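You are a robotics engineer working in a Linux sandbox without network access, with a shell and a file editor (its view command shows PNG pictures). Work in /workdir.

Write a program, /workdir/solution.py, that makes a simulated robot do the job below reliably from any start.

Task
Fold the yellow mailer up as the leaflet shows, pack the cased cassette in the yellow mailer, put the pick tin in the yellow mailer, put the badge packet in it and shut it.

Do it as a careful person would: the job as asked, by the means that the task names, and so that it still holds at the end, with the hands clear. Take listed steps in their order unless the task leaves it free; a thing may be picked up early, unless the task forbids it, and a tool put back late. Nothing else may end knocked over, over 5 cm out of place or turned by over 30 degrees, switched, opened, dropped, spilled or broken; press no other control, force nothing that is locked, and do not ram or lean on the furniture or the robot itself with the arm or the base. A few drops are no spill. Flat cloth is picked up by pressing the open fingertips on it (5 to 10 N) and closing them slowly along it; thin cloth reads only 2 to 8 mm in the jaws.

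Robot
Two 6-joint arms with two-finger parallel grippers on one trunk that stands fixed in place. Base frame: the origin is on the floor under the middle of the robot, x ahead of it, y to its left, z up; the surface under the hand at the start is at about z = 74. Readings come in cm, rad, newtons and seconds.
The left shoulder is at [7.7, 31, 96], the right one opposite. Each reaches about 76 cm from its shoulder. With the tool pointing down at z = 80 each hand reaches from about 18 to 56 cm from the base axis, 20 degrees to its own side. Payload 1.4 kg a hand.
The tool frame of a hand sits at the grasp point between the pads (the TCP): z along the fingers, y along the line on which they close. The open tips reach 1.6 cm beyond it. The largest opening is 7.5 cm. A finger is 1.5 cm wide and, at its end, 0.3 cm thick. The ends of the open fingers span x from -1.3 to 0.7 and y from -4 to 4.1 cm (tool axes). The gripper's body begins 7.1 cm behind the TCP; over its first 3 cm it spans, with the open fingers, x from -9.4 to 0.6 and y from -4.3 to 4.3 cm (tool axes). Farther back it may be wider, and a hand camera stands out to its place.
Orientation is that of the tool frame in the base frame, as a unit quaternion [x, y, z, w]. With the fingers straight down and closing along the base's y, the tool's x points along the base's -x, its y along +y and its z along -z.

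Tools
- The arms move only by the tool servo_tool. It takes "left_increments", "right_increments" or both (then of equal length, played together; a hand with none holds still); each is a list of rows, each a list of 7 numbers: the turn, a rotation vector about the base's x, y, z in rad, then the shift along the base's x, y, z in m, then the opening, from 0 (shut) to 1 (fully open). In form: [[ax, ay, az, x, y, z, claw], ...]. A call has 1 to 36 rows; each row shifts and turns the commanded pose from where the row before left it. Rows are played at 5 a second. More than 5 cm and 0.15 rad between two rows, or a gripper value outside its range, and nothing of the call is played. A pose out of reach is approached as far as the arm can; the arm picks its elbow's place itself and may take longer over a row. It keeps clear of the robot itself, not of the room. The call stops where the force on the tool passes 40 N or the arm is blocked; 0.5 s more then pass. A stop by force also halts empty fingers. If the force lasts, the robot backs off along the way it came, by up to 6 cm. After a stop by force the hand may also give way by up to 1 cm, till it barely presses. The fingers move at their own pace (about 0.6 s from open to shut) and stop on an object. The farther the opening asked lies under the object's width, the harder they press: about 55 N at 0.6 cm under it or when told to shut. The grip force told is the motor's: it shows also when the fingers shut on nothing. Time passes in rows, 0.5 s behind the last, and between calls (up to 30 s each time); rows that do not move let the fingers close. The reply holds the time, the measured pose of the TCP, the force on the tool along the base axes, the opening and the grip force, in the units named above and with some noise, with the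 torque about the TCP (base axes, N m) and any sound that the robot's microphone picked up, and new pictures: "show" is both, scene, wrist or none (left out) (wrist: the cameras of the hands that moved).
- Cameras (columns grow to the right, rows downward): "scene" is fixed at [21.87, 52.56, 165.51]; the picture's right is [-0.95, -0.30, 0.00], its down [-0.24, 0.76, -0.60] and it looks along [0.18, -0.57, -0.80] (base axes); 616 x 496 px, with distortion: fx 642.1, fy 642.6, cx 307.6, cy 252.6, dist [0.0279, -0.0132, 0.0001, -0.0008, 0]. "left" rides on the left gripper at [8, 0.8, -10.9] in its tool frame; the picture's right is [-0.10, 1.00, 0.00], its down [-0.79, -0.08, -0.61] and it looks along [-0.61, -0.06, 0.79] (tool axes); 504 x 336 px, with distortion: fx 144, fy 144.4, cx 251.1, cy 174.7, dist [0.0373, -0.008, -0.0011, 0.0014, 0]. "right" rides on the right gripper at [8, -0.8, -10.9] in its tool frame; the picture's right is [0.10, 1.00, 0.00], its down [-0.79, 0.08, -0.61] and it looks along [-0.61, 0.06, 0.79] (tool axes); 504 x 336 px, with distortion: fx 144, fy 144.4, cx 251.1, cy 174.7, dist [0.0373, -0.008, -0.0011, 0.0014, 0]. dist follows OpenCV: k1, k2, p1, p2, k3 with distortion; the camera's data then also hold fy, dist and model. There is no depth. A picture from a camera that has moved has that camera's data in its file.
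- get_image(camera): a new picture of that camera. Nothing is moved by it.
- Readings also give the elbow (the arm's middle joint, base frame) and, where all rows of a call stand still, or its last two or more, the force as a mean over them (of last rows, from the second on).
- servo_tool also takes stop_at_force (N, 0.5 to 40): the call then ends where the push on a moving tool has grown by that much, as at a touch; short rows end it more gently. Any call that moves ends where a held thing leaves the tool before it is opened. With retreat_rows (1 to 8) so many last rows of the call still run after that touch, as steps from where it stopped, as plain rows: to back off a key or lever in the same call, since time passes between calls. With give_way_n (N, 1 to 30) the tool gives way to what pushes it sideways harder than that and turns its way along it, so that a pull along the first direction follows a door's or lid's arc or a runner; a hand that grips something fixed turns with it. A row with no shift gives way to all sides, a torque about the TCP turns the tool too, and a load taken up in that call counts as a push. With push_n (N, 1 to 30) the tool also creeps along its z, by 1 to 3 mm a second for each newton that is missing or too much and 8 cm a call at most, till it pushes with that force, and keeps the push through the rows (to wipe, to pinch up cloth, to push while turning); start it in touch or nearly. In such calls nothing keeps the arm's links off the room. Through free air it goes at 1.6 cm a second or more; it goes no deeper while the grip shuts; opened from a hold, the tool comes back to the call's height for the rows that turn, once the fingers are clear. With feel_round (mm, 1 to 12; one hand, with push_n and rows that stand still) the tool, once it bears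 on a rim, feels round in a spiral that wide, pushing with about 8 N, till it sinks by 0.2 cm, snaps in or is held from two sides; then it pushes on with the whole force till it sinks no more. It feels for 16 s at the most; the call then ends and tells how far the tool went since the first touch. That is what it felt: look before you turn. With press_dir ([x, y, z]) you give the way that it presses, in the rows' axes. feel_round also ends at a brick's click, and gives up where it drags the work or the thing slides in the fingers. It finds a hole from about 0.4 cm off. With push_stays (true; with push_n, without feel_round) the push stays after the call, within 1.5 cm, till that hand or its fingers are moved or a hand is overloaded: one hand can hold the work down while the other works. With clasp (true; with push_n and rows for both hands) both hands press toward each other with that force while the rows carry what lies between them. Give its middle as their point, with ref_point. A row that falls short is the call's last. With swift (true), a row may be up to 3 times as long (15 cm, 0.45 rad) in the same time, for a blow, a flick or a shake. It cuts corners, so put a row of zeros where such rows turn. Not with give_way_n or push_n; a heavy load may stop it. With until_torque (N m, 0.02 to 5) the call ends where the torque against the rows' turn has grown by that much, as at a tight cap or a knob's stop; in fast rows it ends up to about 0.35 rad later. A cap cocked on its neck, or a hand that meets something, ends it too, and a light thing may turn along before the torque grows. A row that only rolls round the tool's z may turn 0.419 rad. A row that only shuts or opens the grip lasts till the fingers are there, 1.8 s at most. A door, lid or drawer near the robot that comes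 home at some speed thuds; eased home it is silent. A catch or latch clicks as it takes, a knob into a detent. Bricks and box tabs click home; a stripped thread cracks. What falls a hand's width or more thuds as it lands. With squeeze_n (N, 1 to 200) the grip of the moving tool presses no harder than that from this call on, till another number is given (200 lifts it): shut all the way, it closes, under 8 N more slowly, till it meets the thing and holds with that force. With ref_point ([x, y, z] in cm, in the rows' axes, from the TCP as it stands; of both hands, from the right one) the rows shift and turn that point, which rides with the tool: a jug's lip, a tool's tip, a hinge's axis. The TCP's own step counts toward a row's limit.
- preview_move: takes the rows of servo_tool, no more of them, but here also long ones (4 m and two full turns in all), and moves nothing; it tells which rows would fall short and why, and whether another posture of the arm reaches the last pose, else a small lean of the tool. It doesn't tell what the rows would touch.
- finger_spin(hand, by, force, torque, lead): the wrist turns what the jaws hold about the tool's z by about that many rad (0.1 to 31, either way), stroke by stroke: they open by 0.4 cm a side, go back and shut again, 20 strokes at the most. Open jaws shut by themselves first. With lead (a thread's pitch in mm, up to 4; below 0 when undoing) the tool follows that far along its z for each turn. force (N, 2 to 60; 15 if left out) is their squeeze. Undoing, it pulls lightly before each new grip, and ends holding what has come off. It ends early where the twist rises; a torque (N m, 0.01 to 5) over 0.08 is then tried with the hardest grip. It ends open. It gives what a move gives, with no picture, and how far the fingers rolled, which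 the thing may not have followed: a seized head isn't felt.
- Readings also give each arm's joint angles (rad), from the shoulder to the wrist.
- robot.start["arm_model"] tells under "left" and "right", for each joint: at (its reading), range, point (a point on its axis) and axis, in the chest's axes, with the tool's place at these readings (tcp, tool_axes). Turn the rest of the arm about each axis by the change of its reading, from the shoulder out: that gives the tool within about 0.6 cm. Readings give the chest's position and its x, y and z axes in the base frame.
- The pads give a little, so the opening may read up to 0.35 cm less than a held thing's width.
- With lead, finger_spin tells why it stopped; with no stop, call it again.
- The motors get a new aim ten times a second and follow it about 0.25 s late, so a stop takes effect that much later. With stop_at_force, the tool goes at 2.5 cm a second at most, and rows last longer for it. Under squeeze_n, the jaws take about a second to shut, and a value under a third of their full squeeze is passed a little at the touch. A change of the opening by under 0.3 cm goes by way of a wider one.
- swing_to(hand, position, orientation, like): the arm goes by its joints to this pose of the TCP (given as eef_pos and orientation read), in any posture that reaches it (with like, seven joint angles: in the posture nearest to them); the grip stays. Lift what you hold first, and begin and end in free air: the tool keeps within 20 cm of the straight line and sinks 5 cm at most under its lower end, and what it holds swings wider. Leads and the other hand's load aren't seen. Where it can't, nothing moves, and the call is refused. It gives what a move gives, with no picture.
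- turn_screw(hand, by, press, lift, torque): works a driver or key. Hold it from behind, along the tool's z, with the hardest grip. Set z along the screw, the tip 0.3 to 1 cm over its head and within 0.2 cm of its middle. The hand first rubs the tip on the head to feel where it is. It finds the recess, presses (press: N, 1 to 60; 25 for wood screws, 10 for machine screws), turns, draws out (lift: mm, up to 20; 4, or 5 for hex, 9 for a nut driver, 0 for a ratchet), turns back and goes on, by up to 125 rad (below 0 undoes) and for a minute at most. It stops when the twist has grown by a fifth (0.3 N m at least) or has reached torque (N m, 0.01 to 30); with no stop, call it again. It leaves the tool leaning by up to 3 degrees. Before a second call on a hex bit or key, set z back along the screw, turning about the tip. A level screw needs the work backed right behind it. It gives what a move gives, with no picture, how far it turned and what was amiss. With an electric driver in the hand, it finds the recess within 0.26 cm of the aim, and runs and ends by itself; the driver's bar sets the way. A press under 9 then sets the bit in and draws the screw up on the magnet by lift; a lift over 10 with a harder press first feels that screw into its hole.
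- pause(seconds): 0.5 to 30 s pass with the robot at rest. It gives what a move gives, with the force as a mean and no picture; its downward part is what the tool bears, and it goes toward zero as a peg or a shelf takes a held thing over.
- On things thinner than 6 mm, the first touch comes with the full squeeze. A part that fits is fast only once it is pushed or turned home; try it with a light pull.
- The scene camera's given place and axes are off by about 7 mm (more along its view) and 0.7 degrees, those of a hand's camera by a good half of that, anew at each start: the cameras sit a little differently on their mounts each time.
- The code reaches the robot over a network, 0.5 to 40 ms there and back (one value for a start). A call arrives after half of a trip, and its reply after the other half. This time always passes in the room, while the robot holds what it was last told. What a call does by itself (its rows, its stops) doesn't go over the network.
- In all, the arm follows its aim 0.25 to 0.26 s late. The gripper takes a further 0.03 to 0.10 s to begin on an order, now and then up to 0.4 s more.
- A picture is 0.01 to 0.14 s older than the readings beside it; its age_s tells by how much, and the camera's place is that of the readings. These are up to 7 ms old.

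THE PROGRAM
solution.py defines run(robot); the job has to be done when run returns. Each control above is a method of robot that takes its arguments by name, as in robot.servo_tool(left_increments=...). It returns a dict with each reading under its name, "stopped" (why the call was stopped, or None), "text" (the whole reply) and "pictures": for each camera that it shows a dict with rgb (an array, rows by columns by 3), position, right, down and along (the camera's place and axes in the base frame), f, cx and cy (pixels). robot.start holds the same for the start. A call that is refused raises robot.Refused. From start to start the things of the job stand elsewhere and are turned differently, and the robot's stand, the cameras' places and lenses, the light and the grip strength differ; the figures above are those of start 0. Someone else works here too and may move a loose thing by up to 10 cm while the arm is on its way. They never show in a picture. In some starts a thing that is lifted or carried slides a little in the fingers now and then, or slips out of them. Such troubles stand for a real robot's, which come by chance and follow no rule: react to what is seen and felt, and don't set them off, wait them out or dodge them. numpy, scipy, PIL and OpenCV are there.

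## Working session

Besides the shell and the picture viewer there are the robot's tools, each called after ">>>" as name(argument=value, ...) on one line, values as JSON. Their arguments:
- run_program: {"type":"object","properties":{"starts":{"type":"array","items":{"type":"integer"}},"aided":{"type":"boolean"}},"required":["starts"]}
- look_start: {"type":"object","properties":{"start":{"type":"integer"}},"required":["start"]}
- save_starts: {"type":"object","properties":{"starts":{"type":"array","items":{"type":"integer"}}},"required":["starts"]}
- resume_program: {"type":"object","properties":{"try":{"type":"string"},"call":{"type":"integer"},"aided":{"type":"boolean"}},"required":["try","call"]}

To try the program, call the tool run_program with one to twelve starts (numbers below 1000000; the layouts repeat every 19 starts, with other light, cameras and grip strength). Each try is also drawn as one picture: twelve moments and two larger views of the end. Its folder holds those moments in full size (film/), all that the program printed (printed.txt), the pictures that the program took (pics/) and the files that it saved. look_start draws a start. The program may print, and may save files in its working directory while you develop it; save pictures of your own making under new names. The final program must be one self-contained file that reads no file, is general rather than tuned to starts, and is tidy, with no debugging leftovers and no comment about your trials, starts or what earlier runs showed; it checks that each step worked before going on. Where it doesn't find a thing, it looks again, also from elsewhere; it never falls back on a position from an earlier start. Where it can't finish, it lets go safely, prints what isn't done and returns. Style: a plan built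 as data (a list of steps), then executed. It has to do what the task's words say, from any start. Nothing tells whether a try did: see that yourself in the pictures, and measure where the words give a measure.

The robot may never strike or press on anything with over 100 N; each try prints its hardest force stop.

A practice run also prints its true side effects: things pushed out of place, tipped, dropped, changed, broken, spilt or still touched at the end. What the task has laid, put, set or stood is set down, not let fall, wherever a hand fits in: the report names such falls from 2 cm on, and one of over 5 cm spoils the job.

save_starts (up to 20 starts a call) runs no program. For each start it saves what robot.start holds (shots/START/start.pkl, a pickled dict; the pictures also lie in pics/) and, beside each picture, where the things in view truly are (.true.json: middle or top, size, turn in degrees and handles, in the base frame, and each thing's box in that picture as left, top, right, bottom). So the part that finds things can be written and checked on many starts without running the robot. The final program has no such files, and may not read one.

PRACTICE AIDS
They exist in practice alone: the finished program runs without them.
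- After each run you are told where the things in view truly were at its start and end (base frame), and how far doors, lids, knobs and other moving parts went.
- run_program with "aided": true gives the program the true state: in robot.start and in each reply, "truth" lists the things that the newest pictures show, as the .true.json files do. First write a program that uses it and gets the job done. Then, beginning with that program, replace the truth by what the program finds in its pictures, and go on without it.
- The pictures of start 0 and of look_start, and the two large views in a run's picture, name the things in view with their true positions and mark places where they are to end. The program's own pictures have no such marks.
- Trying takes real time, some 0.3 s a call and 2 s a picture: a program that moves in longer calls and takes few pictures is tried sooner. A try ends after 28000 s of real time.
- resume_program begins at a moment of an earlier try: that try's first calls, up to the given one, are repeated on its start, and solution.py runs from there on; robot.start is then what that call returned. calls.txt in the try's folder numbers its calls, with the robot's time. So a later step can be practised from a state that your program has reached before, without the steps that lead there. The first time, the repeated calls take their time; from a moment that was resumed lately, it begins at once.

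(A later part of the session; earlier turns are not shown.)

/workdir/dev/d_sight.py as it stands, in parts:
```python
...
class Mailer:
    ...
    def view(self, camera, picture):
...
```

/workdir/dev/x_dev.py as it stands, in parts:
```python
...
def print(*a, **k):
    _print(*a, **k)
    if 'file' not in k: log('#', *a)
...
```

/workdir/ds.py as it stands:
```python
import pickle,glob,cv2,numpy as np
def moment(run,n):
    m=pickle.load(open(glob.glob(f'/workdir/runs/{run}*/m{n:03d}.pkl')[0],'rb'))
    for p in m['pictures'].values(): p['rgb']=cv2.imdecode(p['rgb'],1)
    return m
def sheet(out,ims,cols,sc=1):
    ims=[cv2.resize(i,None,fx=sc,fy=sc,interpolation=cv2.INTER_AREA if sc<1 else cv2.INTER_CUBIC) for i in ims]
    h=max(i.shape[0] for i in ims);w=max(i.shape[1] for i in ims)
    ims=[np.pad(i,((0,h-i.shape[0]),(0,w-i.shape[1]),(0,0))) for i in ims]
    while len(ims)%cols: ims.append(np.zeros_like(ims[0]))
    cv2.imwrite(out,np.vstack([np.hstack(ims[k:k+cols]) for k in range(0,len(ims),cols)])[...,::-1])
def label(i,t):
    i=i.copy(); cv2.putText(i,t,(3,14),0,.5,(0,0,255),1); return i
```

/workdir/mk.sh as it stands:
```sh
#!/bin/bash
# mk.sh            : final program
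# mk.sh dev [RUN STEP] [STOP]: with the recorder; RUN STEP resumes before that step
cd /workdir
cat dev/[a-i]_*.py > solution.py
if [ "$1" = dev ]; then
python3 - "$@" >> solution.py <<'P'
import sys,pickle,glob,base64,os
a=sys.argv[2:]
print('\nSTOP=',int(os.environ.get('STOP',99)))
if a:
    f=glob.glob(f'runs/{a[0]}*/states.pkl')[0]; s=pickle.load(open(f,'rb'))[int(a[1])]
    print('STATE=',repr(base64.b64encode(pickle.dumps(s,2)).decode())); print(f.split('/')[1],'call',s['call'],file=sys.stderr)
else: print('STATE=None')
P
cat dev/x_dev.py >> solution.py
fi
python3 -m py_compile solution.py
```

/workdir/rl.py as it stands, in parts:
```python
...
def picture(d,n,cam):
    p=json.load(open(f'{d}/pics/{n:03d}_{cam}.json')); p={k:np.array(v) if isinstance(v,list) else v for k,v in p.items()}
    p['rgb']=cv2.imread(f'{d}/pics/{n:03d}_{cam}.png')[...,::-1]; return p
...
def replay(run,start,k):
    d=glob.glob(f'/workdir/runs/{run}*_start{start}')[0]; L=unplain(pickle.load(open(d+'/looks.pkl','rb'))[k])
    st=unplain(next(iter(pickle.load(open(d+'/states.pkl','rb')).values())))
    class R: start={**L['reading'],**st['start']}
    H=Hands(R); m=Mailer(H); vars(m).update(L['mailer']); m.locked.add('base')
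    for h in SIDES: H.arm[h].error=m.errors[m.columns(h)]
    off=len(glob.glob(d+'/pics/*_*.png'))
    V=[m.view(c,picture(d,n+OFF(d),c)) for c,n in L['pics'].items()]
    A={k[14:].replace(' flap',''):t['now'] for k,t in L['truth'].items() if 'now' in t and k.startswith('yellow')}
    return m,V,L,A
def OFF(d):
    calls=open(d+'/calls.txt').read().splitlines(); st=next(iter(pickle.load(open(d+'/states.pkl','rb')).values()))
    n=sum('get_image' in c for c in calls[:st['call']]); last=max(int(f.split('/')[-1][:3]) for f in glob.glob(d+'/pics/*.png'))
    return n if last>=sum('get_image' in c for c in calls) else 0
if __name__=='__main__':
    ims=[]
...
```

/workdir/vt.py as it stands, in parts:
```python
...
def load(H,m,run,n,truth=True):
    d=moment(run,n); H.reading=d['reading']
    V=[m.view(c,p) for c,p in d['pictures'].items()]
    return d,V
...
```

```bash
cd /workdir && cat dev/x_dev.py dev/e_items.py; head -20 runs/069_start19/calls.txt | cut -c1-150; ls runs | tail -12
```

```text
import pickle, base64, sys, time, traceback
np.set_printoptions(precision=1, suppress=True, linewidth=200)
LOG = open('log.txt', 'w')
def log(*a):
    print(*a, file=LOG); LOG.flush()
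def short(n):
    return ''.join(w[0] for w in n.split()) if ' ' in n else n
def plain(v):
    if isinstance(v, np.ndarray): return ('nd', v.tolist())
    if isinstance(v, dict): return {k: plain(x) for k, x in v.items()}
    if isinstance(v, np.generic): return v.item()
    if isinstance(v, (list, tuple)): return type(v)(plain(x) for x in v)
    return v
def unplain(v):
    if isinstance(v, tuple) and len(v) == 2 and v[0] == 'nd': return np.array(v[1])
    if isinstance(v, dict): return {k: unplain(x) for k, x in v.items()}
    if isinstance(v, (list, tuple)): return type(v)(unplain(x) for x in v)
    return v
class Spy:
    def __init__(s, robot):
        s.real, s.start, s.Refused, s.calls, s.pics, s.job = robot, robot.start, robot.Refused, 0, 0, None
        s.truth, s.shown, s.t, s.lastpics, s.looks = {}, {}, 0, {}, []
        s.take(robot.start)
    def take(s, r):
        for t in r.get('truth') or []: s.truth[t['name']] = t
        s.t = r.get('time_s', s.t)
    def angles(s):
        return {k[14:].replace(' flap', ''): t['now'] for k, t in s.truth.items() if 'now' in t and k.startswith('yellow')}
    def pose(s):
        m = s.truth.get('yellow mailer')
        return m and np.array([*m['centre'], m['yaw'], m['tilt']])
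    def where(s):
        names = [f for f in traceback.extract_stack()[:-2] if f.name not in ('play', 'move', 'go', 'grip', 'pinch', 'both', 'carry_out', 'run', 'dev_run', '<module>', '<listcomp>', 'moved', 'servo_tool', 'pause') and f.filename == log.__code__.co_filename]
        return '>'.join(f'{f.name[:12]}:{f.lineno}' for f in names[-2:])
    def moved(s, r, sides):
        s.calls += 1; s.take(r); out = f'{s.calls} t{s.t:.0f} {s.where()}'
        job = s.job
        for h in sides:
            job.hands.reading = r
            tip = carry(invert(job.mailer.pose) @ job.hands.pose(h), [0, 0, 1.6])
            lag = invert(job.mailer.pose)[:3, :3] @ gap(job.hands.read_pose(h), job.hands.command[h])[:3]
            out += f" {h[0].upper()}{tip} lag{lag} F{(invert(job.mailer.pose)[:3,:3]@r[h+'_force']).round().astype(int)} w{r[h+'_gripper_width']:.2f}"
        out = ' '.join(out.split()).replace('[ ', '[')
        A = s.angles()
        ch = {k: v for k, v in A.items() if abs(v - s.shown.get(k, 0)) > 3}; s.shown.update(ch)
        if ch: out += ' | ' + ' '.join(f'{short(k)}={v:.0f}' for k, v in ch.items())
        p = s.pose()
        if p is not None and (abs(p - s.shown.get('M', 0)) > [0.4, 0.4, 0.4, 2, 3]).any(): s.shown['M'] = p; out += f' M{p}'
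        for n in ('cased cassette', 'pick tin', 'badge packet'):
            t = s.truth.get(n)
            if t:
                p = np.array([*t['centre'], t['yaw'], t['tilt']])
                if (abs(p - s.shown.get(n, 0)) > [0.6, 0.6, 0.6, 5, 5]).any(): s.shown[n] = p; out += f' {n.split()[1]}{p}'
        for line in r['text'].splitlines():
            if 'heard' in line or 'reach' in line: out += ' !' + line.strip()[:90]
        if r['stopped']: out += ' STOP ' + str(r['stopped'])[:90]
        log(out)
        return r
    def servo_tool(s, **k):
        return s.moved(s.real.servo_tool(**k), [h for h in SIDES if h + '_increments' in k])
    def pause(s, **k):
        return s.moved(s.real.pause(**k), [])
    def get_image(s, camera):
        r = s.real.get_image(camera=camera); s.calls += 1; s.pics += 1; s.take(r)
        s.lastpics[camera] = s.pics
        return r
def snapshot(job):
    spy = job.robot
    part = lambda o, *skip: {k: v for k, v in vars(o).items() if k not in skip}
    room = job.room and {**part(job.room), 'free': np.packbits(job.room.free).tobytes()}
    return plain(dict(call=spy.calls, truth=spy.truth, start={k: spy.start[k] for k in ('arm_model', 'chest position')},
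                hands=part(job.hands, 'robot', 'arm', 'reading'), mailer=part(job.mailer, 'hands', 'outline'),
                items={n: part(i) for n, i in job.items.items()}, room=room, job=part(job, 'robot', 'hands', 'mailer', 'items', 'room')))
def restore(job, st):
    vars(job.hands).update(st['hands']); vars(job.mailer).update(st['mailer']); vars(job).update(st['job'])
    job.mailer.locked.add('base')
    for n, i in job.items.items(): vars(i).update(st['items'][n])
    if st['room']:
        job.room = Room.__new__(Room); vars(job.room).update(st['room'])
        job.room.free = np.unpackbits(np.frombuffer(st['room']['free'], np.uint8)).reshape(Room.SHAPE) > 0
    for h in SIDES: job.hands.arm[h].error = job.mailer.errors[job.mailer.columns(h)]
_track = Mailer.track
def track(self, views, doubt, ranges):
    spy = self.hands.robot
    rec = dict(pics=dict(spy.lastpics), doubt=doubt, ranges=dict(ranges), call=spy.calls, truth=dict(spy.truth),
               reading={k: v for k, v in self.hands.reading.items() if k.startswith(('left', 'right'))},
               mailer={k: v for k, v in vars(self).items() if k not in ('hands', 'outline')})
    rec = plain(rec); rec['mailer']['locked'] = set(self.locked); t0 = time.process_time()
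    ok = _track(self, views, doubt, ranges)
    spy.looks.append(rec); pickle.dump(spy.looks, open('looks.pkl', 'wb'), 2)
    f, c = self.support(views); A = spy.angles(); p = spy.pose()
    est = np.array([*self.pose[:3, 3], bearing(self.pose)])
    out = f'   LOOK{len(spy.looks)-1} pics..{spy.pics} {"ok" if ok else "FAILED"} {f/max(c,1):.2f}/{c} {time.process_time()-t0:.1f}s M{est}'
    if p is not None: out += f' err{np.r_[est[:2]-p[:2], wrap(est[3]-p[3])]}'
    out += ' ' + ' '.join(f'{short(k)}={v:.0f}' + (f'({A[k]:.0f})' if k in A else '') for k, v in self.folds.items() if k in ranges or abs(v - A.get(k, v)) > 6)
    log(out)
    return ok
Mailer.track = track
_search, _fit = Item.search, Item.fit
DEPTH = [0]
def item_note(self, kind, match, pose):
    spy = SPY[0]; t = spy.truth.get(self.name)
    est = np.array([*pose[:3, 3], bearing(pose)]) if pose is not None else None
    log(f'   {kind} {self.name} pics..{spy.pics} {match:.2f} {est} size{self.size}' + (f" err{np.r_[est[:3]-t['centre'], wrap(est[3]-t['yaw'],180)]}" if t and pose is not None else ''))
def isearch(self, *a, **k):
    DEPTH[0] += 1; m = _search(self, *a, **k); DEPTH[0] -= 1; item_note(self, 'SEARCH', m, self.pose); return m
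def ifit(self, *a, **k):
    r = _fit(self, *a, **k)
    if not DEPTH[0]: item_note(self, 'FIT', *r)
    return r
Item.search, Item.fit = isearch, ifit
SPY = []
_print = print
def print(*a, **k):
    _print(*a, **k)
    if 'file' not in k: log('#', *a)
def run(robot):
    st = STATE and unplain(pickle.loads(base64.b64decode(STATE)))
    spy = Spy(robot); SPY.append(spy)
    if st:
        spy.start.update(st['start']); spy.calls = st['call']; spy.truth = {**st['truth'], **spy.truth}
        spy.shown = spy.angles()
    job = spy.job = Job(spy); states = {}
    if st: restore(job, st)
    for index, step in enumerate(PLAN):
        if st and index < st['index']: continue
        states[index] = {**snapshot(job), 'index': index}; pickle.dump(states, open('states.pkl', 'wb'), 2)
        if index >= STOP: print('stopped before', index, 't', spy.t); return
        log(f'== {index} {step.title} call {spy.calls} t {spy.t:.0f}')
        try: ok = carry_out(job, step)
        except Exception:
            print(traceback.format_exc()[-900:]); return
        if not ok: print('FAILED at', index, step.title, 't', spy.t); return
    print('ALL DONE t', spy.t)


# ---------------------------------------------------------------- finding the things to pack

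class Item:
    """A box-shaped thing of one colour. Its frame is at its middle, with x along it and y across the grip."""

    SLIDING, IN_HAND = [0, 1, 5], [0, 2, 4]

    def __init__(self, name, side, sizes, hue, coloured):
        self.name, self.side, self.sizes, self.hue, self.coloured = name, side, sizes, hue, coloured
        self.size, self.pose, self.packed = np.array(sizes[0]), None, False

    def footprint(self, pose, along, across):
        """Points that cover the item at a pose, with these margins."""
        half = self.size[:2] / 2 + (along, across)
        return carry(pose, [(*(half * shares), 0) for shares in product(np.linspace(-1, 1, 7), repeat=2)])

    def covers(self, points, margin):
        return (abs(carry(invert(self.pose), points)[..., :2]) < self.size[:2] / 2 + margin).all(-1)

    def mask(self, view):
        hue, saturation, value = np.moveaxis(view.hsv, 2, 0)
        centre, width, vivid = self.hue
        mask = ((abs(wrap(hue - centre)) < width) & (saturation > vivid) & (value > 0.16)).astype(np.uint8)
        for contour in cv2.findContours(mask, cv2.RETR_EXTERNAL, cv2.CHAIN_APPROX_SIMPLE)[0]:
            cv2.drawContours(mask, [contour], 0, 1, cv2.FILLED)
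        return cv2.morphologyEx(mask, cv2.MORPH_CLOSE, np.ones((3, 3), np.uint8)) > 0

    def shows(self, view):
        """The share of the item's body, where it is thought to be, that has its colour in a picture."""
        pixels = view.pixels(self.footprint(self.pose, -0.3, -0.3))
        return view.sample(pixels[None], self.mask(view).astype(np.float32)).mean()

    def evidence(self, view, mask, centre):
        """Rays through the unhidden pixels round a place, and which of these pixels have the item's colour."""
        distance = np.linalg.norm(centre - view.eye)
        corners = view.pixels(centre + 0.62 * self.size[0] * np.array(list(product((-1, 1), repeat=3))))
        corners = corners[corners[:, 0] > -5e3]
        if len(corners) < 4:
            return np.zeros((0, 3)), np.zeros(0, bool)
        low, high = (np.clip(edge, 0, mask.shape[::-1]).astype(int) for edge in (corners.min(0), corners.max(0)))
        stride = 1 + int(np.sqrt(np.prod(high - low) / 4000))
        rows, columns = np.mgrid[low[1]:high[1]:stride, low[0]:high[0]:stride].reshape(2, -1)
        shown = (view.layers[rows, columns, 2] > distance + 3) | mask[rows, columns]
        rows, columns = rows[shown], columns[shown]
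        rays = view.rays(np.c_[columns, rows]) if len(rows) else np.zeros((0, 3))
        near = np.linalg.norm(np.cross(rays, centre - view.eye), axis=1) < 0.5 * self.size[0] + 3.5
        return rays[near], mask[rows, columns][near]

    def overlap(self, pose, samples):
        """Intersection over union of the item's silhouettes and its colour."""
        high = self.size / 2
        low = np.r_[-high[:2], high[2] - min(self.coloured, self.size[2])]
        shared, total = 0, 0
        for eye, rays, coloured in samples:
            origin, local = carry(invert(pose), eye), rays @ pose[:3, :3] + 1e-9
            a, b = (low - origin) / local, (high - origin) / local
            enter = np.minimum(a, b)
            hit = enter.max(1) < np.maximum(a, b).min(1)
            counted = ~(hit & (enter.argmax(1) == 2) & (self.size[2] > self.size[1]))
            shared += np.sum(hit & coloured & counted)
            total += np.sum((hit | coloured) & counted)
        return shared / (total + 40)

    def fit(self, views, pose, freedoms, turns=(0,)):
        """Shifts and turns a pose till the silhouettes match; returns the match and the pose."""
        samples = [(view.eye, *self.evidence(view, self.mask(view), pose[:3, 3])) for view in views]
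        moves = np.r_[np.eye(6)[freedoms], -np.eye(6)[freedoms]] * [1, 1, 1, 0.2, 0.2, 0.2]
        results = []
        for angle in turns:
            best = pose @ frame(rotation=turn(Z, angle))
            match, step = self.overlap(best, samples), 1.0
            while step > 0.06:
                trials = [best @ nudge(step * move) for move in moves]
                matches = [self.overlap(trial, samples) for trial in trials]
                if max(matches) > match:
                    match, best = max(matches), trials[np.argmax(matches)]
                else:
                    step /= 2
            results.append((match, best))
        return max(results, key=lambda result: result[0])

    def search(self, views):
        """Looks all over the table for the item, resting any way it can; keeps the pose if the match is good."""
        best = (0.0, None, self.size)
        for size in self.sizes:
            self.size, places = np.array(size), []
            for view in views:
                _, _, stats, centres = cv2.connectedComponentsWithStats(self.mask(view).astype(np.uint8))
                for area, ray in zip(stats[1:, 4], view.rays(centres)[1:]):
                    distance = (TABLE + size[2] / 2 - view.eye[2]) / min(ray[2], -1e-3)
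                    place = view.eye + distance * ray
                    extent = area * (distance / view.lens[0, 0]) ** 2 * (ray @ view.pose[:3, 2]) ** 3
                    if area > 25 and 3 < extent < 130 and 12 < place[0] < 85 and abs(place[1]) < 60:
                        places.append((extent, place))
            tried = []
            for _, place in sorted(places, key=lambda entry: -entry[0]):
                if len(tried) < 4 and all(np.linalg.norm(place - other) > 3 for other in tried):
                    tried.append(place)
                    found = (*self.fit(views, frame(place), self.SLIDING, (0, 60, 120)), self.size)
                    best = max(best, found, key=lambda entry: entry[0])
        match, self.pose, self.size = best
        return match


def things_to_pack():
    return [Item("cased cassette", "right", [(10.9, 1.7, 6.9), (10.9, 6.9, 1.7)], (200, 22, 0.22), 7),
            Item("pick tin", "left", [(7.1, 4.7, 1.6)], (-3, 12, 0.27), 0.6),
            Item("badge packet", "left", [(7.0, 5.0, 1.6)], (138, 42, 0.13), 7)]


# ---------------------------------------------------------------- free room on the table

class Room:
    """A map, in cells of half a cm, of where the table is free of everything but the things of the job."""

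    CELL, CORNER, SHAPE = 0.5, np.array([10.0, -60.0]), (160, 240)

    def __init__(self, views, mailer, items):
        ground = np.dstack([*np.mgrid[:self.SHAPE[0], :self.SHAPE[1]] * self.CELL + self.CORNER[:, None, None],
                            np.full(self.SHAPE, TABLE)])
        busy, seen = 0, 0
        for view in views:
            pixels, distance = view.pixels(ground), np.linalg.norm(ground - view.eye, axis=2)
            layers, hsv = view.sample(pixels), view.sample(pixels, view.hsv)
            shown = cv2.erode((layers[..., 2] > distance).astype(np.uint8), np.ones((5, 5), np.uint8))
            contrast = cv2.morphologyEx(layers[..., 1], cv2.MORPH_GRADIENT, np.ones((3, 3), np.uint8))
            weight = shown * (view.lens[0, 0] / distance) ** 2 * (view.eye[2] - TABLE) / distance
            busy, seen = busy + weight * ((contrast > 0.13) | (hsv[..., 1] > 0.3)), seen + weight
        plain = (seen > 0) & (busy < 0.5 * seen)
        blank = mailer.covers(carry(invert(mailer.pose), ground))
        ours = blank | np.any([item.covers(ground, 1.0) for item in items], axis=0)
        ours = cv2.dilate(ours.astype(np.uint8), np.ones((7, 7), np.uint8)) > 0
        free = cv2.morphologyEx((plain | ours).astype(np.uint8), cv2.MORPH_OPEN, np.ones((5, 5), np.uint8))
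        labels = cv2.connectedComponents(free, connectivity=4)[1]
        free = labels == np.bincount(labels[blank]).argmax()
        first = free.argmax(0)[free.any(0)]
        self.near = self.CORNER[0] + self.CELL * np.median(first)
        self.free = free & (ground[..., 0] >= self.near)

    def is_free(self, points):
        cells = np.round((points[..., :2] - self.CORNER) / self.CELL).astype(int)
        cells = np.clip(cells, 0, np.array(self.SHAPE) - 1)
        return self.free[cells[..., 0], cells[..., 1]]

    def far(self, y):
        """How far ahead the table is free over the width of the lid."""
        xs = np.arange(45, 89, self.CELL)
        free = self.is_free(np.dstack(np.meshgrid(xs, y + np.arange(-9, 10))))
        return xs[np.argmax(np.r_[free.mean(0)[:-1] < 0.7, True])]
1 0.1 s get_image
2 0.2 s get_image
3 0.3 s get_image
4 3.4 s servo_tool
5 3.4 s get_image
6 3.7 s get_image
7 3.8 s get_image
8 6.5 s servo_tool
9 6.5 s get_image
10 7.0 s get_image
11 7.1 s get_image
12 10.8 s servo_tool
13 10.8 s get_image
14 11.0 s get_image
15 11.1 s get_image
16 14.3 s servo_tool
17 14.3 s get_image
18 14.3 s get_image
19 14.4 s get_image
20 16.5 s servo_tool
066_start16
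066_start3
066_start8
067_start0
067_start16
067_start3
067_start8
068_start19
068_start22
068_start27
068_start35
069_start19
```

```bash
cd /workdir && python3 - <<'E'
import re
s=open('rl.py').read()
s=s.replace("V=[m.view(c,picture(d,n+OFF(d),c)) for c,n in L['pics'].items()]","V=[m.view(c,picture(d,L['call']-2+i,c)) for i,c in enumerate(('scene','right','left'))]")
s=s[:s.index('def OFF')]+s[s.index("if __name__"):]
open('rl.py','w').write(s)
E
python3 rl.py 069 19 4 9 6 12 14 16; grep LOOK runs/069_start19/log.txt | cut -c1-200
```

```text
   LOOK0 pics..3 ok 0.73/283 0.5s M[ 36.6  -2.8  74.  -87.8] err[0.3 0.1 0.2] rbe=0(0)
   LOOK1 pics..6 ok 0.71/293 0.5s M[ 36.6  -2.8  74.1 -87.8] err[0.3 0.1 0.2] rbe=11(11)
   LOOK2 pics..9 ok 0.93/534 0.6s M[ 36.5  -2.6  74.1 -87.7] err[0.1 0.3 0.3] rbe=91(90)
   LOOK3 pics..12 ok 0.92/572 0.3s M[ 36.5  -2.5  74.1 -87.7] err[0.1 0.4 0.3] 
   LOOK4 pics..15 ok 0.68/594 0.6s M[ 38.2  -2.7  74.1 -89.7] err[-0.2  0.5  0.3] bw=0(21)
   LOOK5 pics..18 ok 0.66/597 0.4s M[ 38.3  -2.8  74.  -89.8] err[-0.1  0.4  0.2] bw=-0(21)
   LOOK6 pics..21 ok 0.83/684 0.5s M[ 38.4  -2.7  74.  -89.8] err[0.2 0.4 0.2] bw=24(24)
   LOOK7 pics..24 ok 0.84/666 0.3s M[ 38.3  -3.   74.  -90. ] err[0.1 0.1 0. ] 
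   LOOK8 pics..27 ok 0.76/696 0.6s M[ 37.8  -2.8  74.8 -90.1] err[ 0.2  0.3 -0.1] fw=24(21)
   LOOK9 pics..30 FAILED 0.34/770 0.7s M[ 37.8  -2.8  74.8 -90.1] err[-0.2  0.3 -0.1] 
   LOOK10 pics..33 ok 0.60/787 1.0s M[ 38.6  -2.7  74.9 -90.2] err[ 0.6  0.4 -0.2] 
   LOOK11 pics..36 ok 0.60/645 0.5s M[ 37.9  -2.7  74.2 -90. ] err[-0.1  0.4 -0. ] bw=6(22)
   LOOK12 pics..39 ok 0.79/824 0.5s M[ 39.6  -2.9  73.9 -89.7] err[0.3 0.4 0.3] bw=23(23)
   LOOK13 pics..42 ok 0.78/832 0.4s M[ 39.5  -3.1  73.9 -89.8] err[0.2 0.2 0.2] 
   LOOK14 pics..45 ok 0.79/783 0.5s M[ 40.   -2.8  73.9 -90.3] err[ 0.3  0.3 -0.3] bw=34(34)
   LOOK15 pics..48 ok 0.79/818 0.4s M[ 40.   -2.8  73.9 -90.3] err[ 0.3  0.3 -0.3] 
   LOOK16 pics..51 ok 0.80/783 0.6s M[ 41.3  -2.5  73.9 -91.1] err[ 0.2  0.4 -0.1] bw=42(42)
   LOOK17 pics..54 ok 0.80/748 0.4s M[ 41.3  -2.7  73.8 -91. ] err[ 0.2  0.2 -0. ] 
   LOOK18 pics..57 ok 0.85/597 0.5s M[ 36.8  -3.7  73.9 -90.2] err[ 0.3  0.2 -0.2] fw=120(122)
   LOOK19 pics..60 ok 0.75/595 0.7s M[ 36.9  -3.3  73.9 -90.4] err[ 0.3  0.4 -0.4] fw=85(87) rfe=-10(-12) lfe=-11(-12)
   LOOK20 pics..63 ok 0.80/495 0.4s M[ 36.9  -3.4  73.9 -90.4] err[ 0.3  0.3 -0.4] 
   LOOK21 pics..66 ok 0.86/588 0.6s M[ 36.9  -3.4  73.9 -90.3] err[ 0.2  0.4 -0.3] rfe=91(91)
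   LOOK22 pics..69 ok 0.87/528 0.4s M[ 36.9  -3.5  73.9 -90.2] err[ 0.2  0.3 -0.2] 
   LOOK23 pics..72 ok 0.84/560 0.7s M[ 36.9  -3.5  73.9 -90.2] err[ 0.2  0.3 -0.2] lfe=93(90)
   LOOK24 pics..75 ok 0.86/598 0.4s M[ 36.9  -3.4  73.8 -90.3] err[ 0.2  0.4 -0.3] 
   LOOK25 pics..78 ok 0.72/606 0.5s M[ 37.   -3.4  73.8 -90.2] err[ 0.3  0.4 -0.2] bw=92(92)
   LOOK26 pics..81 ok 0.84/538 0.7s M[ 36.9  -3.7  73.9 -89.2] err[ 0.2  0.3 -0.2] lbe=82(89) low=84(84)
   LOOK27 pics..84 FAILED 0.09/828 0.9s M[ 36.9  -3.7  73.9 -89.2] err[-0.  -0.   1.8] bw=88(81) low=90(51) lwt=99(44) liw=36(60)
   LOOK28 pics..87 FAILED 0.11/604 0.7s M[ 36.9  -3.7  73.9 -89.2] err[-2.3  0.7 12.8] bw=88(36) low=90(46) lwt=99(44) liw=36(60)
   LOOK29 pics..90 FAILED 0.09/823 0.9s M[ 36.9  -3.7  73.9 -89.2] err[-2.3  0.7 12.8] bw=88(36) low=90(46) lwt=99(44) liw=36(60)
   LOOK30 pics..93 FAILED 0.11/594 0.7s M[ 36.9  -3.7  73.9 -89.2] err[-2.4  0.6 12.8] bw=88(36) low=90(46) lwt=99(44) liw=36(60)
   LOOK31 pics..96 FAILED 0.08/816 0.8s M[ 36.9  -3.7  73.9 -89.2] err[-2.4  0.6 12.8] bw=88(36) low=90(46) lwt=99(44) liw=36(60)Traceback (most recent call last):
  File "/workdir/rl.py", line 29, in <module>
    m,V,L,A=replay(sys.argv[1],sys.argv[2],k); ok=m.track(V,L['doubt'],L['ranges']); f,c=m.support(V); t=L['truth'].get('yellow mailer')
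            ~~~~~~^^^^^^^^^^^^^^^^^^^^^^^^^^^
  File "/workdir/rl.py", line 23, in replay
    V=[m.view(c,picture(d,L['call']-2+i,c)) for i,c in enumerate(('scene','right','left'))]
                ~~~~~~~^^^^^^^^^^^^^^^^^^^
  File "/workdir/rl.py", line 8, in picture
    p=json.load(open(f'{d}/pics/{n:03d}_{cam}.json')); p={k:np.array(v) if isinstance(v,list) else v for k,v in p.items()}
                ~~~~^^^^^^^^^^^^^^^^^^^^^^^^^^^^^^^^
FileNotFoundError: [Errno 2] No such file or directory: '/workdir/runs/069_start19/pics/114_scene.json'
```

```bash
cd /workdir && ls runs/069_start19/pics | grep png | tr '\n' ' ' | cut -c1-900; echo; grep -n get_image runs/069_start19/calls.txt | awk '{print $1}' | cut -d: -f2 | tr '\n' ' '; python3 -c "
import pickle
L=pickle.load(open('runs/069_start19/looks.pkl','rb')); print([l['call'] for l in L])"; cat runs/069_start19/pics/100_scene.json | head -30
```

```text
094_left.png 100_scene.png 101_right.png 102_left.png 108_scene.png 109_right.png 110_left.png 117_scene.png 118_right.png 119_left.png 122_scene.png 123_right.png 124_left.png 132_scene.png 133_right.png 134_left.png 137_scene.png 138_right.png 139_left.png 147_scene.png 148_right.png 149_left.png 152_scene.png 153_right.png 154_left.png 164_scene.png 165_right.png 166_left.png 171_scene.png 172_right.png 173_left.png 177_scene.png 178_right.png 179_left.png 182_scene.png 183_right.png 184_left.png 192_scene.png 193_right.png 194_left.png 197_scene.png 198_right.png 199_left.png 207_scene.png 208_right.png 209_left.png 212_scene.png 213_right.png 214_left.png 222_scene.png 223_right.png 224_left.png 227_scene.png 228_right.png 229_left.png 233_scene.png 234_right.png 235_left.png 244_scene.png 245_right.png 246_left.png 251_scene.png 252_right.png 253_left.png 262_scene.png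 263_right.pn

1 2 3 5 6 7 9 10 11 13 14 15 17 18 19 21 22 23 25 34 35 36 38 39 40 55 56 57 62 63 64 78 79 80 85 86 87 92 93 94 100 101 102 105 106 107 114 115 116 119 120 121 128 129 130 133 134 135 144 145 146 151 152 153 157 158 159 162 163 164 171 172 173 176 177 178 185 186 187 190 191 192 199 200 201 204 205 206 210 211 212 220 221 222 227 228 229 237 238 239 244 245 246 254 255 256 261 262 263 268 269 270 275 276 277 286 287 288 293 294 295 300 301 302 307 308 309 314 315 316 [87, 94, 102, 107, 116, 121, 130, 135, 146, 153, 159, 164, 173, 178, 187, 192, 201, 206, 212, 222, 229, 239, 246, 256, 263, 270, 277, 288, 295, 302, 309, 316]
{"position": [17.57, -83.02, 133.74], "right": [0.9283, -0.3718, 0.0], "down": [-0.2039, -0.5092, -0.8362], "along": [0.3109, 0.7762, -0.5485], "f": 668.7, "cx": 307.6, "cy": 252.6, "fy": 669.3, "dist": [0.0279, -0.0132, 0.0001, -0.0008, 0], "model": "radial", "age_s": 0.014}
```

```bash
cd /workdir && python3 - <<'E'
s=open('rl.py').read()
s=s.replace("V=[m.view(c,picture(d,L['call']-2+i,c)) for i,c in enumerate(('scene','right','left'))]",
"""calls=open(d+'/calls.txt').read().splitlines(); total=sum('get_image' in c for c in calls[st['call']:])
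    files=sorted(int(f.split('/')[-1].split('_')[0]) for f in glob.glob(d+'/pics/*.png'))
    V=[m.view(c,picture(d,files[n-1-total],c)) for c,n in L['pics'].items()]""")
open('rl.py','w').write(s)
E
python3 rl.py 069 19 4 9 6 12 14 16
```

```text
4 True 0.84 [38.2 -2.7 74. ] -90 ([38.4, -3.2, 76.3], -90.0, 21) base=22(0) bw=22(21)
9 True 0.78 [37.8 -2.7 74. ] -90 ([38.0, -3.1, 76.4], -90.0, 22) base=22(0)
6 True 0.83 [38.4 -2.7 74. ] -90 ([38.2, -3.1, 74.1], -90.0, 0) bw=24(24)
12 True 0.79 [39.6 -2.9 73.9] -90 ([39.3, -3.3, 74.1], -90.0, 0) bw=23(23)
14 True 0.79 [40.  -2.8 73.9] -90 ([39.7, -3.1, 74.1], -90.0, 0) bw=34(34)
16 True 0.80 [41.3 -2.5 73.9] -91 ([41.1, -2.9, 74.1], -91.0, 0) bw=42(42)
```

```bash
cd /workdir && ./mk.sh dev
```

```text
(no output)
```

>>> run_program(starts=[19,20,21,24], aided=true)

```text
start 19: the program ran to its end; ended at 506 s after 374 calls; force stops 0; side effects: none; picture: runs/070_start19/film.png
truly, at the start (base frame, cm): yellow mailer middle [33.8, -5.7, 74.1], turned -123.0 degrees; cased cassette middle [44.9, -38.7, 77.4], turned -26.0 degrees; yellow mailer inside top [34.1, -5.9, 74.3], turned -123.0 degrees; pick tin middle [66.3, 20.4, 74.8], turned -179.0 degrees; badge packet middle [56.6, 25.4, 74.8], turned 176.0 degrees; yellow mailer right back ear middle [35.4, -20.6, 74.1], turned to 0.0 degrees (shut 90.0, open 0.0); yellow mailer right outer wall middle [26.8, -16.7, 74.1], turned to -0.0 degrees (shut 90.0, open 0.0); yellow mailer back wall middle [41.8, -10.9, 74.1], turned to -0.0 degrees (shut 90.0, open 0.0); yellow mailer right wall top middle [24.6, -20.0, 74.1], turned to 0.0 degrees (shut 90.0, open 0.0); yellow mailer right lid wing middle [43.8, -25.1, 74.1], turned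 to 0.0 degrees (shut 90.0, open 0.0); yellow mailer right inner wall middle [22.5, -23.3, 74.1], turned to 0.0 degrees (shut 90.0, open 0.0); yellow mailer lid middle [49.7, -16.0, 74.1], turned to -0.0 degrees (shut 90.0, open 0.0); yellow mailer right front ear middle [19.6, -10.5, 74.1], turned to -0.0 degrees (shut 90.0, open 0.0); yellow mailer left front ear middle [32.1, 9.1, 74.1], turned to -0.0 degrees (shut 90.0, open 0.0); yellow mailer front wall middle [25.8, -0.6, 74.1], turned to -0.0 degrees (shut 90.0, open 0.0); yellow mailer left back ear middle [48.0, -1.0, 74.1], turned to 0.0 degrees (shut 90.0, open 0.0)
truly, at the end (base frame, cm): yellow mailer middle [39.4, -3.6, 74.1], turned -90.0 degrees; cased cassette middle [42.0, -43.8, 74.8], turned -37.0 degrees; yellow mailer inside top [39.8, -3.6, 74.3], turned -90.0 degrees; pick tin middle [60.7, 16.5, 74.8], turned 180.0 degrees; badge packet middle [57.8, 25.3, 74.8], turned 120.0 degrees; yellow mailer right lid wing middle [46.4, -14.5, 87.1], turned to 0.0 degrees (shut 90.0, open 0.0); yellow mailer right wall top middle [39.3, -12.6, 81.5], turned to 88.3 degrees (shut 90.0, open 0.0); yellow mailer left wall top middle [39.5, 5.5, 81.5], turned to 83.2 degrees (shut 90.0, open 0.0); yellow mailer left lid wing middle [46.5, 7.3, 87.1], turned to 0.0 degrees (shut 90.0, open 0.0); yellow mailer right front ear middle [35.8, -12.6, 77.9], turned to 89.5 degrees (shut 90.0, open 0.0); yellow mailer left front ear middle [35.9, 5.5, 77.9], turned to 89.5 degrees (shut 90.0, open 0.0); yellow mailer right outer wall middle [39.3, -12.9, 77.8], turned to 89.6 degrees (shut 90.0, open 0.0); yellow mailer right inner wall middle [39.4, -12.2, 77.9], turned to 91.1 degrees (shut 90.0, open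 0.0); yellow mailer left outer wall middle [39.5, 5.8, 77.8], turned to 89.6 degrees (shut 90.0, open 0.0); yellow mailer left inner wall middle [39.5, 5.1, 77.9], turned to 96.2 degrees (shut 90.0, open 0.0); yellow mailer right back ear middle [42.9, -12.6, 77.9], turned to 89.5 degrees (shut 90.0, open 0.0)
truly, parts that move: yellow mailer right back ear turns from 90 (shut) to 0 (open) degrees: 0 at the start, 0 to 172 on the way, 89.5 at the end; yellow mailer right outer wall turns from 90 (shut) to 0 (open) degrees: -0 at the start, -0.1 to 90.4 on the way, 89.6 at the end; yellow mailer back wall turns from 90 (shut) to 0 (open) degrees: -0 at the start, -0 to 92.3 on the way, 85.1 at the end; yellow mailer right wall top turns from 90 (shut) to 0 (open) degrees: 0 at the start, 0 to 98 on the way, 88.3 at the end; yellow mailer right lid wing turns from 90 (shut) to 0 (open) degrees: 0 at the start, 0 to 0.1 on the way, 0 at the end; yellow mailer right inner wall turns from 90 (shut) to 0 (open) degrees: 0 at the start, -0.1 to 116.5 on the way, 91.1 at the end; yellow mailer lid turns from 90 (shut) to 0 (open) degrees: -0 at the start, -9.1 to 0.1 on the way, -0.2 at the end; yellow mailer right front ear turns from 90 (shut) to 0 (open) degrees: -0 at the start, -27.5 to 162.3 on the way, 89.5 at the end
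Trouble (crease the back wall): the arms right hand out of reach, approached as far as the arm can: row 4 (row 4: the arm would meet the other arm; short by 0.8 cm and 0.0 rad).
Trouble (pack the cased cassette): the right fingers read 0.0 cm.
Trouble (pack the cased cassette): the right fingers read 0.0 cm.
Trouble (pack the cased cassette): the right fingers read 0.0 cm.
FAILED at 15 pack the cased cassette t 505.4

start 20: the program ran to its end; ended at 259 s after 233 calls; force stops 0; side effects: none; picture: runs/070_start20/film.png
truly, at the start (base frame, cm): yellow mailer middle [42.7, 8.6, 74.1], turned -105.0 degrees; cased cassette middle [43.9, -31.1, 77.4], turned 5.0 degrees; yellow mailer inside top [43.1, 8.5, 74.3], turned -105.0 degrees; pick tin middle [57.3, 37.4, 74.8], turned 33.0 degrees; badge packet middle [36.1, 37.6, 74.8], turned -1.0 degrees; yellow mailer right front ear middle [30.7, -0.3, 74.1], turned to -0.0 degrees (shut 90.0, open 0.0); yellow mailer left front ear middle [36.6, 22.3, 74.1], turned to -0.0 degrees (shut 90.0, open 0.0); yellow mailer right outer wall middle [39.5, -3.9, 74.1], turned to -0.0 degrees (shut 90.0, open 0.0); yellow mailer front wall middle [33.5, 11.0, 74.1], turned to -0.0 degrees (shut 90.0, open 0.0); yellow mailer right wall top middle [38.5, -7.8, 74.1], turned to 0.0 degrees (shut 90.0, open 0.0); yellow mailer right inner wall middle [37.5, -11.6, 74.1], turned to 0.0 degrees (shut 90.0, open 0.0); yellow mailer left outer wall middle [46.0, 21.2, 74.1], turned to -0.0 degrees (shut 90.0, open 0.0); yellow mailer left wall top middle [47.0, 25.1, 74.1], turned to 0.0 degrees (shut 90.0, open 0.0); yellow mailer left inner wall middle [48.0, 28.9, 74.1], turned to 0.0 degrees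 (shut 90.0, open 0.0); yellow mailer right back ear middle [48.9, -5.0, 74.1], turned to 0.0 degrees (shut 90.0, open 0.0); purple plug middle [43.4, 46.1, 74.6], turned 0.0 degrees
truly, at the end (base frame, cm): yellow mailer middle [36.5, 3.4, 74.1], turned -90.0 degrees; cased cassette middle [43.9, -31.1, 77.4], turned 5.0 degrees; yellow mailer inside top [36.9, 3.4, 74.3], turned -90.0 degrees; pick tin middle [57.3, 37.4, 74.8], turned 33.0 degrees; badge packet middle [36.1, 37.6, 74.8], turned -1.0 degrees; yellow mailer right inner wall middle [36.5, -17.5, 74.2], turned to -0.1 degrees (shut 90.0, open 0.0); yellow mailer left inner wall middle [36.4, 24.4, 74.2], turned to 0.3 degrees (shut 90.0, open 0.0); yellow mailer right wall top middle [36.5, -13.5, 74.2], turned to 0.5 degrees (shut 90.0, open 0.0); yellow mailer left wall top middle [36.4, 20.4, 74.2], turned to 0.5 degrees (shut 90.0, open 0.0); yellow mailer left front ear middle [27.0, 15.1, 74.2], turned to 0.1 degrees (shut 90.0, open 0.0); yellow mailer right outer wall middle [36.5, -9.6, 74.2], turned to 0.0 degrees (shut 90.0, open 0.0); yellow mailer right front ear middle [27.1, -8.2, 74.2], turned to 0.0 degrees (shut 90.0, open 0.0); yellow mailer left outer wall middle [36.5, 16.4, 74.2], turned to 0.0 degrees (shut 90.0, open 0.0); yellow mailer right back ear middle [45.9, -8.2, 74.2], turned to 0.1 degrees (shut 90.0, open 0.0); yellow mailer left back ear middle [45.9, 15.1, 74.2], turned to 0.2 degrees (shut 90.0, open 0.0); yellow mailer front wall middle [27.0, 3.4, 74.2], turned to 0.0 degrees (shut 90.0, open 0.0)
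truly, parts that move: yellow mailer right front ear turns from 90 (shut) to 0 (open) degrees: -0 at the start, -0 to -0 on the way, 0 at the end; yellow mailer left front ear turns from 90 (shut) to 0 (open) degrees: -0 at the start, -0 to 0.2 on the way, 0.1 at the end; yellow mailer right outer wall turns from 90 (shut) to 0 (open) degrees: -0 at the start, -0.1 to 0.4 on the way, 0 at the end; yellow mailer front wall turns from 90 (shut) to 0 (open) degrees: -0 at the start, -0 to 0.1 on the way, 0 at the end; yellow mailer right wall top turns from 90 (shut) to 0 (open) degrees: 0 at the start, 0 to 1.1 on the way, 0.5 at the end; yellow mailer right inner wall turns from 90 (shut) to 0 (open) degrees: 0 at the start, -0.1 to 0 on the way, -0.1 at the end; yellow mailer left outer wall turns from 90 (shut) to 0 (open) degrees: -0 at the start, -0.1 to -0 on the way, 0 at the end; yellow mailer left wall top turns from 90 (shut) to 0 (open) degrees: 0 at the start, -0.3 to 1.1 on the way, 0.5 at the end
Trouble (square the blank up): the arms left hand out of reach, approached as far as the arm can: row 3 (row 3: the arm would meet the robot's body; short by 0.6 cm and 0.0 rad).
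Trouble (fold the left back ear): the finger does not get under the left back ear.
Trouble (fold the left back ear): the finger does not get under the left back ear.
Trouble (fold the left back ear): the finger does not get under the left back ear.
Trouble (fold the left back ear): the finger does not get under the left back ear.
FAILED at 3 fold the left back ear t 258.8

start 21: the program ran to its end; ended at 518 s after 371 calls; force stops 0; side effects: none; picture: runs/070_start21/film.png
truly, at the start (base frame, cm): yellow mailer middle [39.2, -10.0, 74.1], turned -94.0 degrees; cased cassette middle [56.4, -41.2, 77.4], turned 9.0 degrees; yellow mailer inside top [39.6, -10.0, 74.3], turned -94.0 degrees; pick tin middle [47.0, 20.6, 74.8], turned 130.0 degrees; badge packet middle [68.9, 9.6, 74.8], turned -46.0 degrees; yellow mailer right outer wall middle [38.2, -23.0, 74.1], turned to -0.0 degrees (shut 90.0, open 0.0); yellow mailer right front ear middle [28.9, -20.9, 74.1], turned to -0.0 degrees (shut 90.0, open 0.0); yellow mailer right wall top middle [37.9, -27.0, 74.1], turned to 0.0 degrees (shut 90.0, open 0.0); yellow mailer front wall middle [29.7, -9.3, 74.1], turned to -0.0 degrees (shut 90.0, open 0.0); yellow mailer right back ear middle [47.7, -22.3, 74.1], turned to 0.0 degrees (shut 90.0, open 0.0); yellow mailer right inner wall middle [37.6, -30.9, 74.1], turned to 0.0 degrees (shut 90.0, open 0.0); yellow mailer back wall middle [48.7, -10.7, 74.1], turned to -0.0 degrees (shut 90.0, open 0.0); red plug middle [34.4, 37.1, 74.6], turned 0.0 degrees; yellow plug middle [37.4, 36.8, 74.6], turned 0.0 degrees; yellow mailer left front ear middle [30.7, 2.3, 74.1], turned to -0.0 degrees (shut 90.0, open 0.0); yellow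 mailer left outer wall middle [40.2, 2.9, 74.1], turned to -0.0 degrees (shut 90.0, open 0.0)
truly, at the end (base frame, cm): yellow mailer middle [40.0, -3.0, 74.1], turned -90.0 degrees; cased cassette middle [60.2, -47.5, 74.8], turned 11.0 degrees; yellow mailer inside top [40.4, -3.0, 74.3], turned -90.0 degrees; pick tin middle [41.4, 24.0, 74.8], turned 160.0 degrees; badge packet middle [60.6, 14.0, 74.8], turned -19.0 degrees; yellow mailer left wall top middle [40.0, 6.0, 81.5], turned to 76.2 degrees (shut 90.0, open 0.0); yellow mailer right wall top middle [39.9, -12.0, 81.6], turned to 69.4 degrees (shut 90.0, open 0.0); yellow mailer right lid wing middle [46.8, -14.0, 87.1], turned to 0.0 degrees (shut 90.0, open 0.0); yellow mailer left lid wing middle [46.9, 7.9, 87.1], turned to -0.6 degrees (shut 90.0, open 0.0); yellow mailer left front ear middle [36.4, 6.0, 77.9], turned to 89.5 degrees (shut 90.0, open 0.0); yellow mailer right front ear middle [36.4, -12.0, 77.9], turned to 89.5 degrees (shut 90.0, open 0.0); yellow mailer left outer wall middle [40.0, 6.3, 77.8], turned to 89.7 degrees (shut 90.0, open 0.0); yellow mailer right outer wall middle [39.9, -12.4, 77.8], turned to 89.8 degrees (shut 90.0, open 0.0); yellow mailer left inner wall middle [40.0, 5.6, 78.0], turned to 103.1 degrees (shut 90.0, open 0.0); yellow mailer right inner wall middle [39.9, -11.6, 78.1], turned to 107.9 degrees (shut 90.0, open 0.0); yellow mailer left back ear middle [43.5, 6.0, 77.8], turned to 89.5 degrees (shut 90.0, open 0.0)
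truly, parts that move: yellow mailer right outer wall turns from 90 (shut) to 0 (open) degrees: -0 at the start, -0 to 90.4 on the way, 89.8 at the end; yellow mailer right front ear turns from 90 (shut) to 0 (open) degrees: -0 at the start, -26.9 to 161.4 on the way, 89.5 at the end; yellow mailer right wall top turns from 90 (shut) to 0 (open) degrees: 0 at the start, -0.1 to 95.6 on the way, 69.4 at the end; yellow mailer front wall turns from 90 (shut) to 0 (open) degrees: -0 at the start, -0 to 146.2 on the way, 85.4 at the end; yellow mailer right back ear turns from 90 (shut) to 0 (open) degrees: 0 at the start, 0 to 172 on the way, 89.5 at the end; yellow mailer right inner wall turns from 90 (shut) to 0 (open) degrees: 0 at the start, -0.1 to 120.4 on the way, 107.9 at the end; yellow mailer back wall turns from 90 (shut) to 0 (open) degrees: -0 at the start, -0 to 92.3 on the way, 86 at the end; yellow mailer left front ear turns from 90 (shut) to 0 (open) degrees: -0 at the start, -26.9 to 163.6 on the way, 89.5 at the end
Trouble (pack the cased cassette): the right fingers read 0.0 cm.
Trouble (pack the cased cassette): the right fingers read 0.1 cm.
Trouble (pack the cased cassette): the right fingers read 0.0 cm.
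FAILED at 15 pack the cased cassette t 517.3

start 24: the program ran to its end; ended at 464 s after 329 calls; force stops 0; side effects: none; picture: runs/070_start24/film.png
truly, at the start (base frame, cm): yellow mailer middle [36.1, -8.6, 74.1], turned -93.0 degrees; cased cassette middle [34.6, -37.5, 77.4], turned -16.0 degrees; yellow mailer inside top [36.5, -8.6, 74.3], turned -93.0 degrees; pick tin middle [32.4, 27.2, 74.8], turned 105.0 degrees; badge packet middle [51.2, 19.6, 74.8], turned -42.0 degrees; yellow mailer front wall middle [26.6, -8.2, 74.1], turned to -0.0 degrees (shut 90.0, open 0.0); yellow mailer right front ear middle [26.1, -19.8, 74.1], turned to -0.0 degrees (shut 90.0, open 0.0); yellow mailer right outer wall middle [35.5, -21.6, 74.1], turned to -0.0 degrees (shut 90.0, open 0.0); yellow mailer left inner wall middle [37.1, 12.3, 74.1], turned to 0.0 degrees (shut 90.0, open 0.0); yellow mailer left wall top middle [36.9, 8.4, 74.1], turned to 0.0 degrees (shut 90.0, open 0.0); yellow mailer left front ear middle [27.2, 3.5, 74.1], turned to -0.0 degrees (shut 90.0, open 0.0); yellow mailer right wall top middle [35.3, -25.6, 74.1], turned to 0.0 degrees (shut 90.0, open 0.0); yellow mailer left outer wall middle [36.7, 4.4, 74.1], turned to -0.0 degrees (shut 90.0, open 0.0); yellow mailer back wall middle [45.7, -9.1, 74.1], turned to -0.0 degrees (shut 90.0, open 0.0); yellow mailer right back ear middle [44.9, -20.7, 74.1], turned to 0.0 degrees (shut 90.0, open 0.0); yellow mailer right inner wall middle [35.1, -29.5, 74.1], turned to 0.0 degrees (shut 90.0, open 0.0)
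truly, at the end (base frame, cm): yellow mailer middle [39.1, -12.1, 74.1], turned -91.0 degrees; cased cassette middle [34.4, -40.2, 74.8], turned -12.0 degrees; yellow mailer inside top [39.5, -12.1, 74.3], turned -91.0 degrees; pick tin middle [31.5, 28.2, 74.8], turned 20.0 degrees; badge packet middle [58.2, 25.4, 74.8], turned -59.0 degrees; yellow mailer right lid wing middle [46.4, -23.1, 87.1], turned to 0.0 degrees (shut 90.0, open 0.0); yellow mailer right front ear middle [35.4, -21.0, 77.9], turned to 91.1 degrees (shut 90.0, open 0.0); yellow mailer right back ear middle [42.7, -21.2, 77.9], turned to 89.4 degrees (shut 90.0, open 0.0); yellow mailer lid middle [46.5, -12.2, 87.1], turned to -0.1 degrees (shut 90.0, open 0.0); yellow mailer tuck flap middle [47.5, -12.2, 96.1], turned to -0.0 degrees (shut 90.0, open 0.0); yellow mailer front wall middle [32.9, -12.0, 77.8], turned to 84.1 degrees (shut 90.0, open 0.0); yellow mailer right outer wall middle [39.0, -25.1, 74.2], turned to 0.0 degrees (shut 90.0, open 0.0); yellow mailer right wall top middle [38.9, -29.1, 74.2], turned to 0.0 degrees (shut 90.0, open 0.0); yellow mailer right inner wall middle [38.9, -33.0, 74.2], turned to -0.1 degrees (shut 90.0, open 0.0); yellow mailer back wall middle [45.4, -12.2, 77.8], turned to 83.6 degrees (shut 90.0, open 0.0); yellow mailer left wall top middle [39.2, -3.1, 81.5], turned to 82.6 degrees (shut 90.0, open 0.0)
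truly, parts that move: yellow mailer front wall turns from 90 (shut) to 0 (open) degrees: -0 at the start, -0 to 147.4 on the way, 84.1 at the end; yellow mailer right front ear turns from 90 (shut) to 0 (open) degrees: -0 at the start, -28.7 to 164.4 on the way, 91.1 at the end; yellow mailer right outer wall turns from 90 (shut) to 0 (open) degrees: -0 at the start, -10.1 to 8.6 on the way, 0 at the end; yellow mailer left inner wall turns from 90 (shut) to 0 (open) degrees: 0 at the start, 0 to 120.6 on the way, 96.8 at the end; yellow mailer left wall top turns from 90 (shut) to 0 (open) degrees: 0 at the start, -0.2 to 88.5 on the way, 82.6 at the end; yellow mailer left front ear turns from 90 (shut) to 0 (open) degrees: -0 at the start, -28.7 to 163.2 on the way, 89.5 at the end; yellow mailer right wall top turns from 90 (shut) to 0 (open) degrees: 0 at the start, -3.6 to 0.5 on the way, 0 at the end; yellow mailer left outer wall turns from 90 (shut) to 0 (open) degrees: -0 at the start, -0.6 to 90.4 on the way, 89.6 at the end
Trouble (make room for folding): the left fingers read 0.0 cm.
Not yet done: raise the back wall halfway.
Trouble (roll the right wall in): the right wall did not come up.
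Trouble (roll the right wall in): the left fingers read 0.0 cm.
Trouble (roll the right wall in): the left fingers read 0.0 cm.
FAILED at 13 roll the right wall in t 464.0
```

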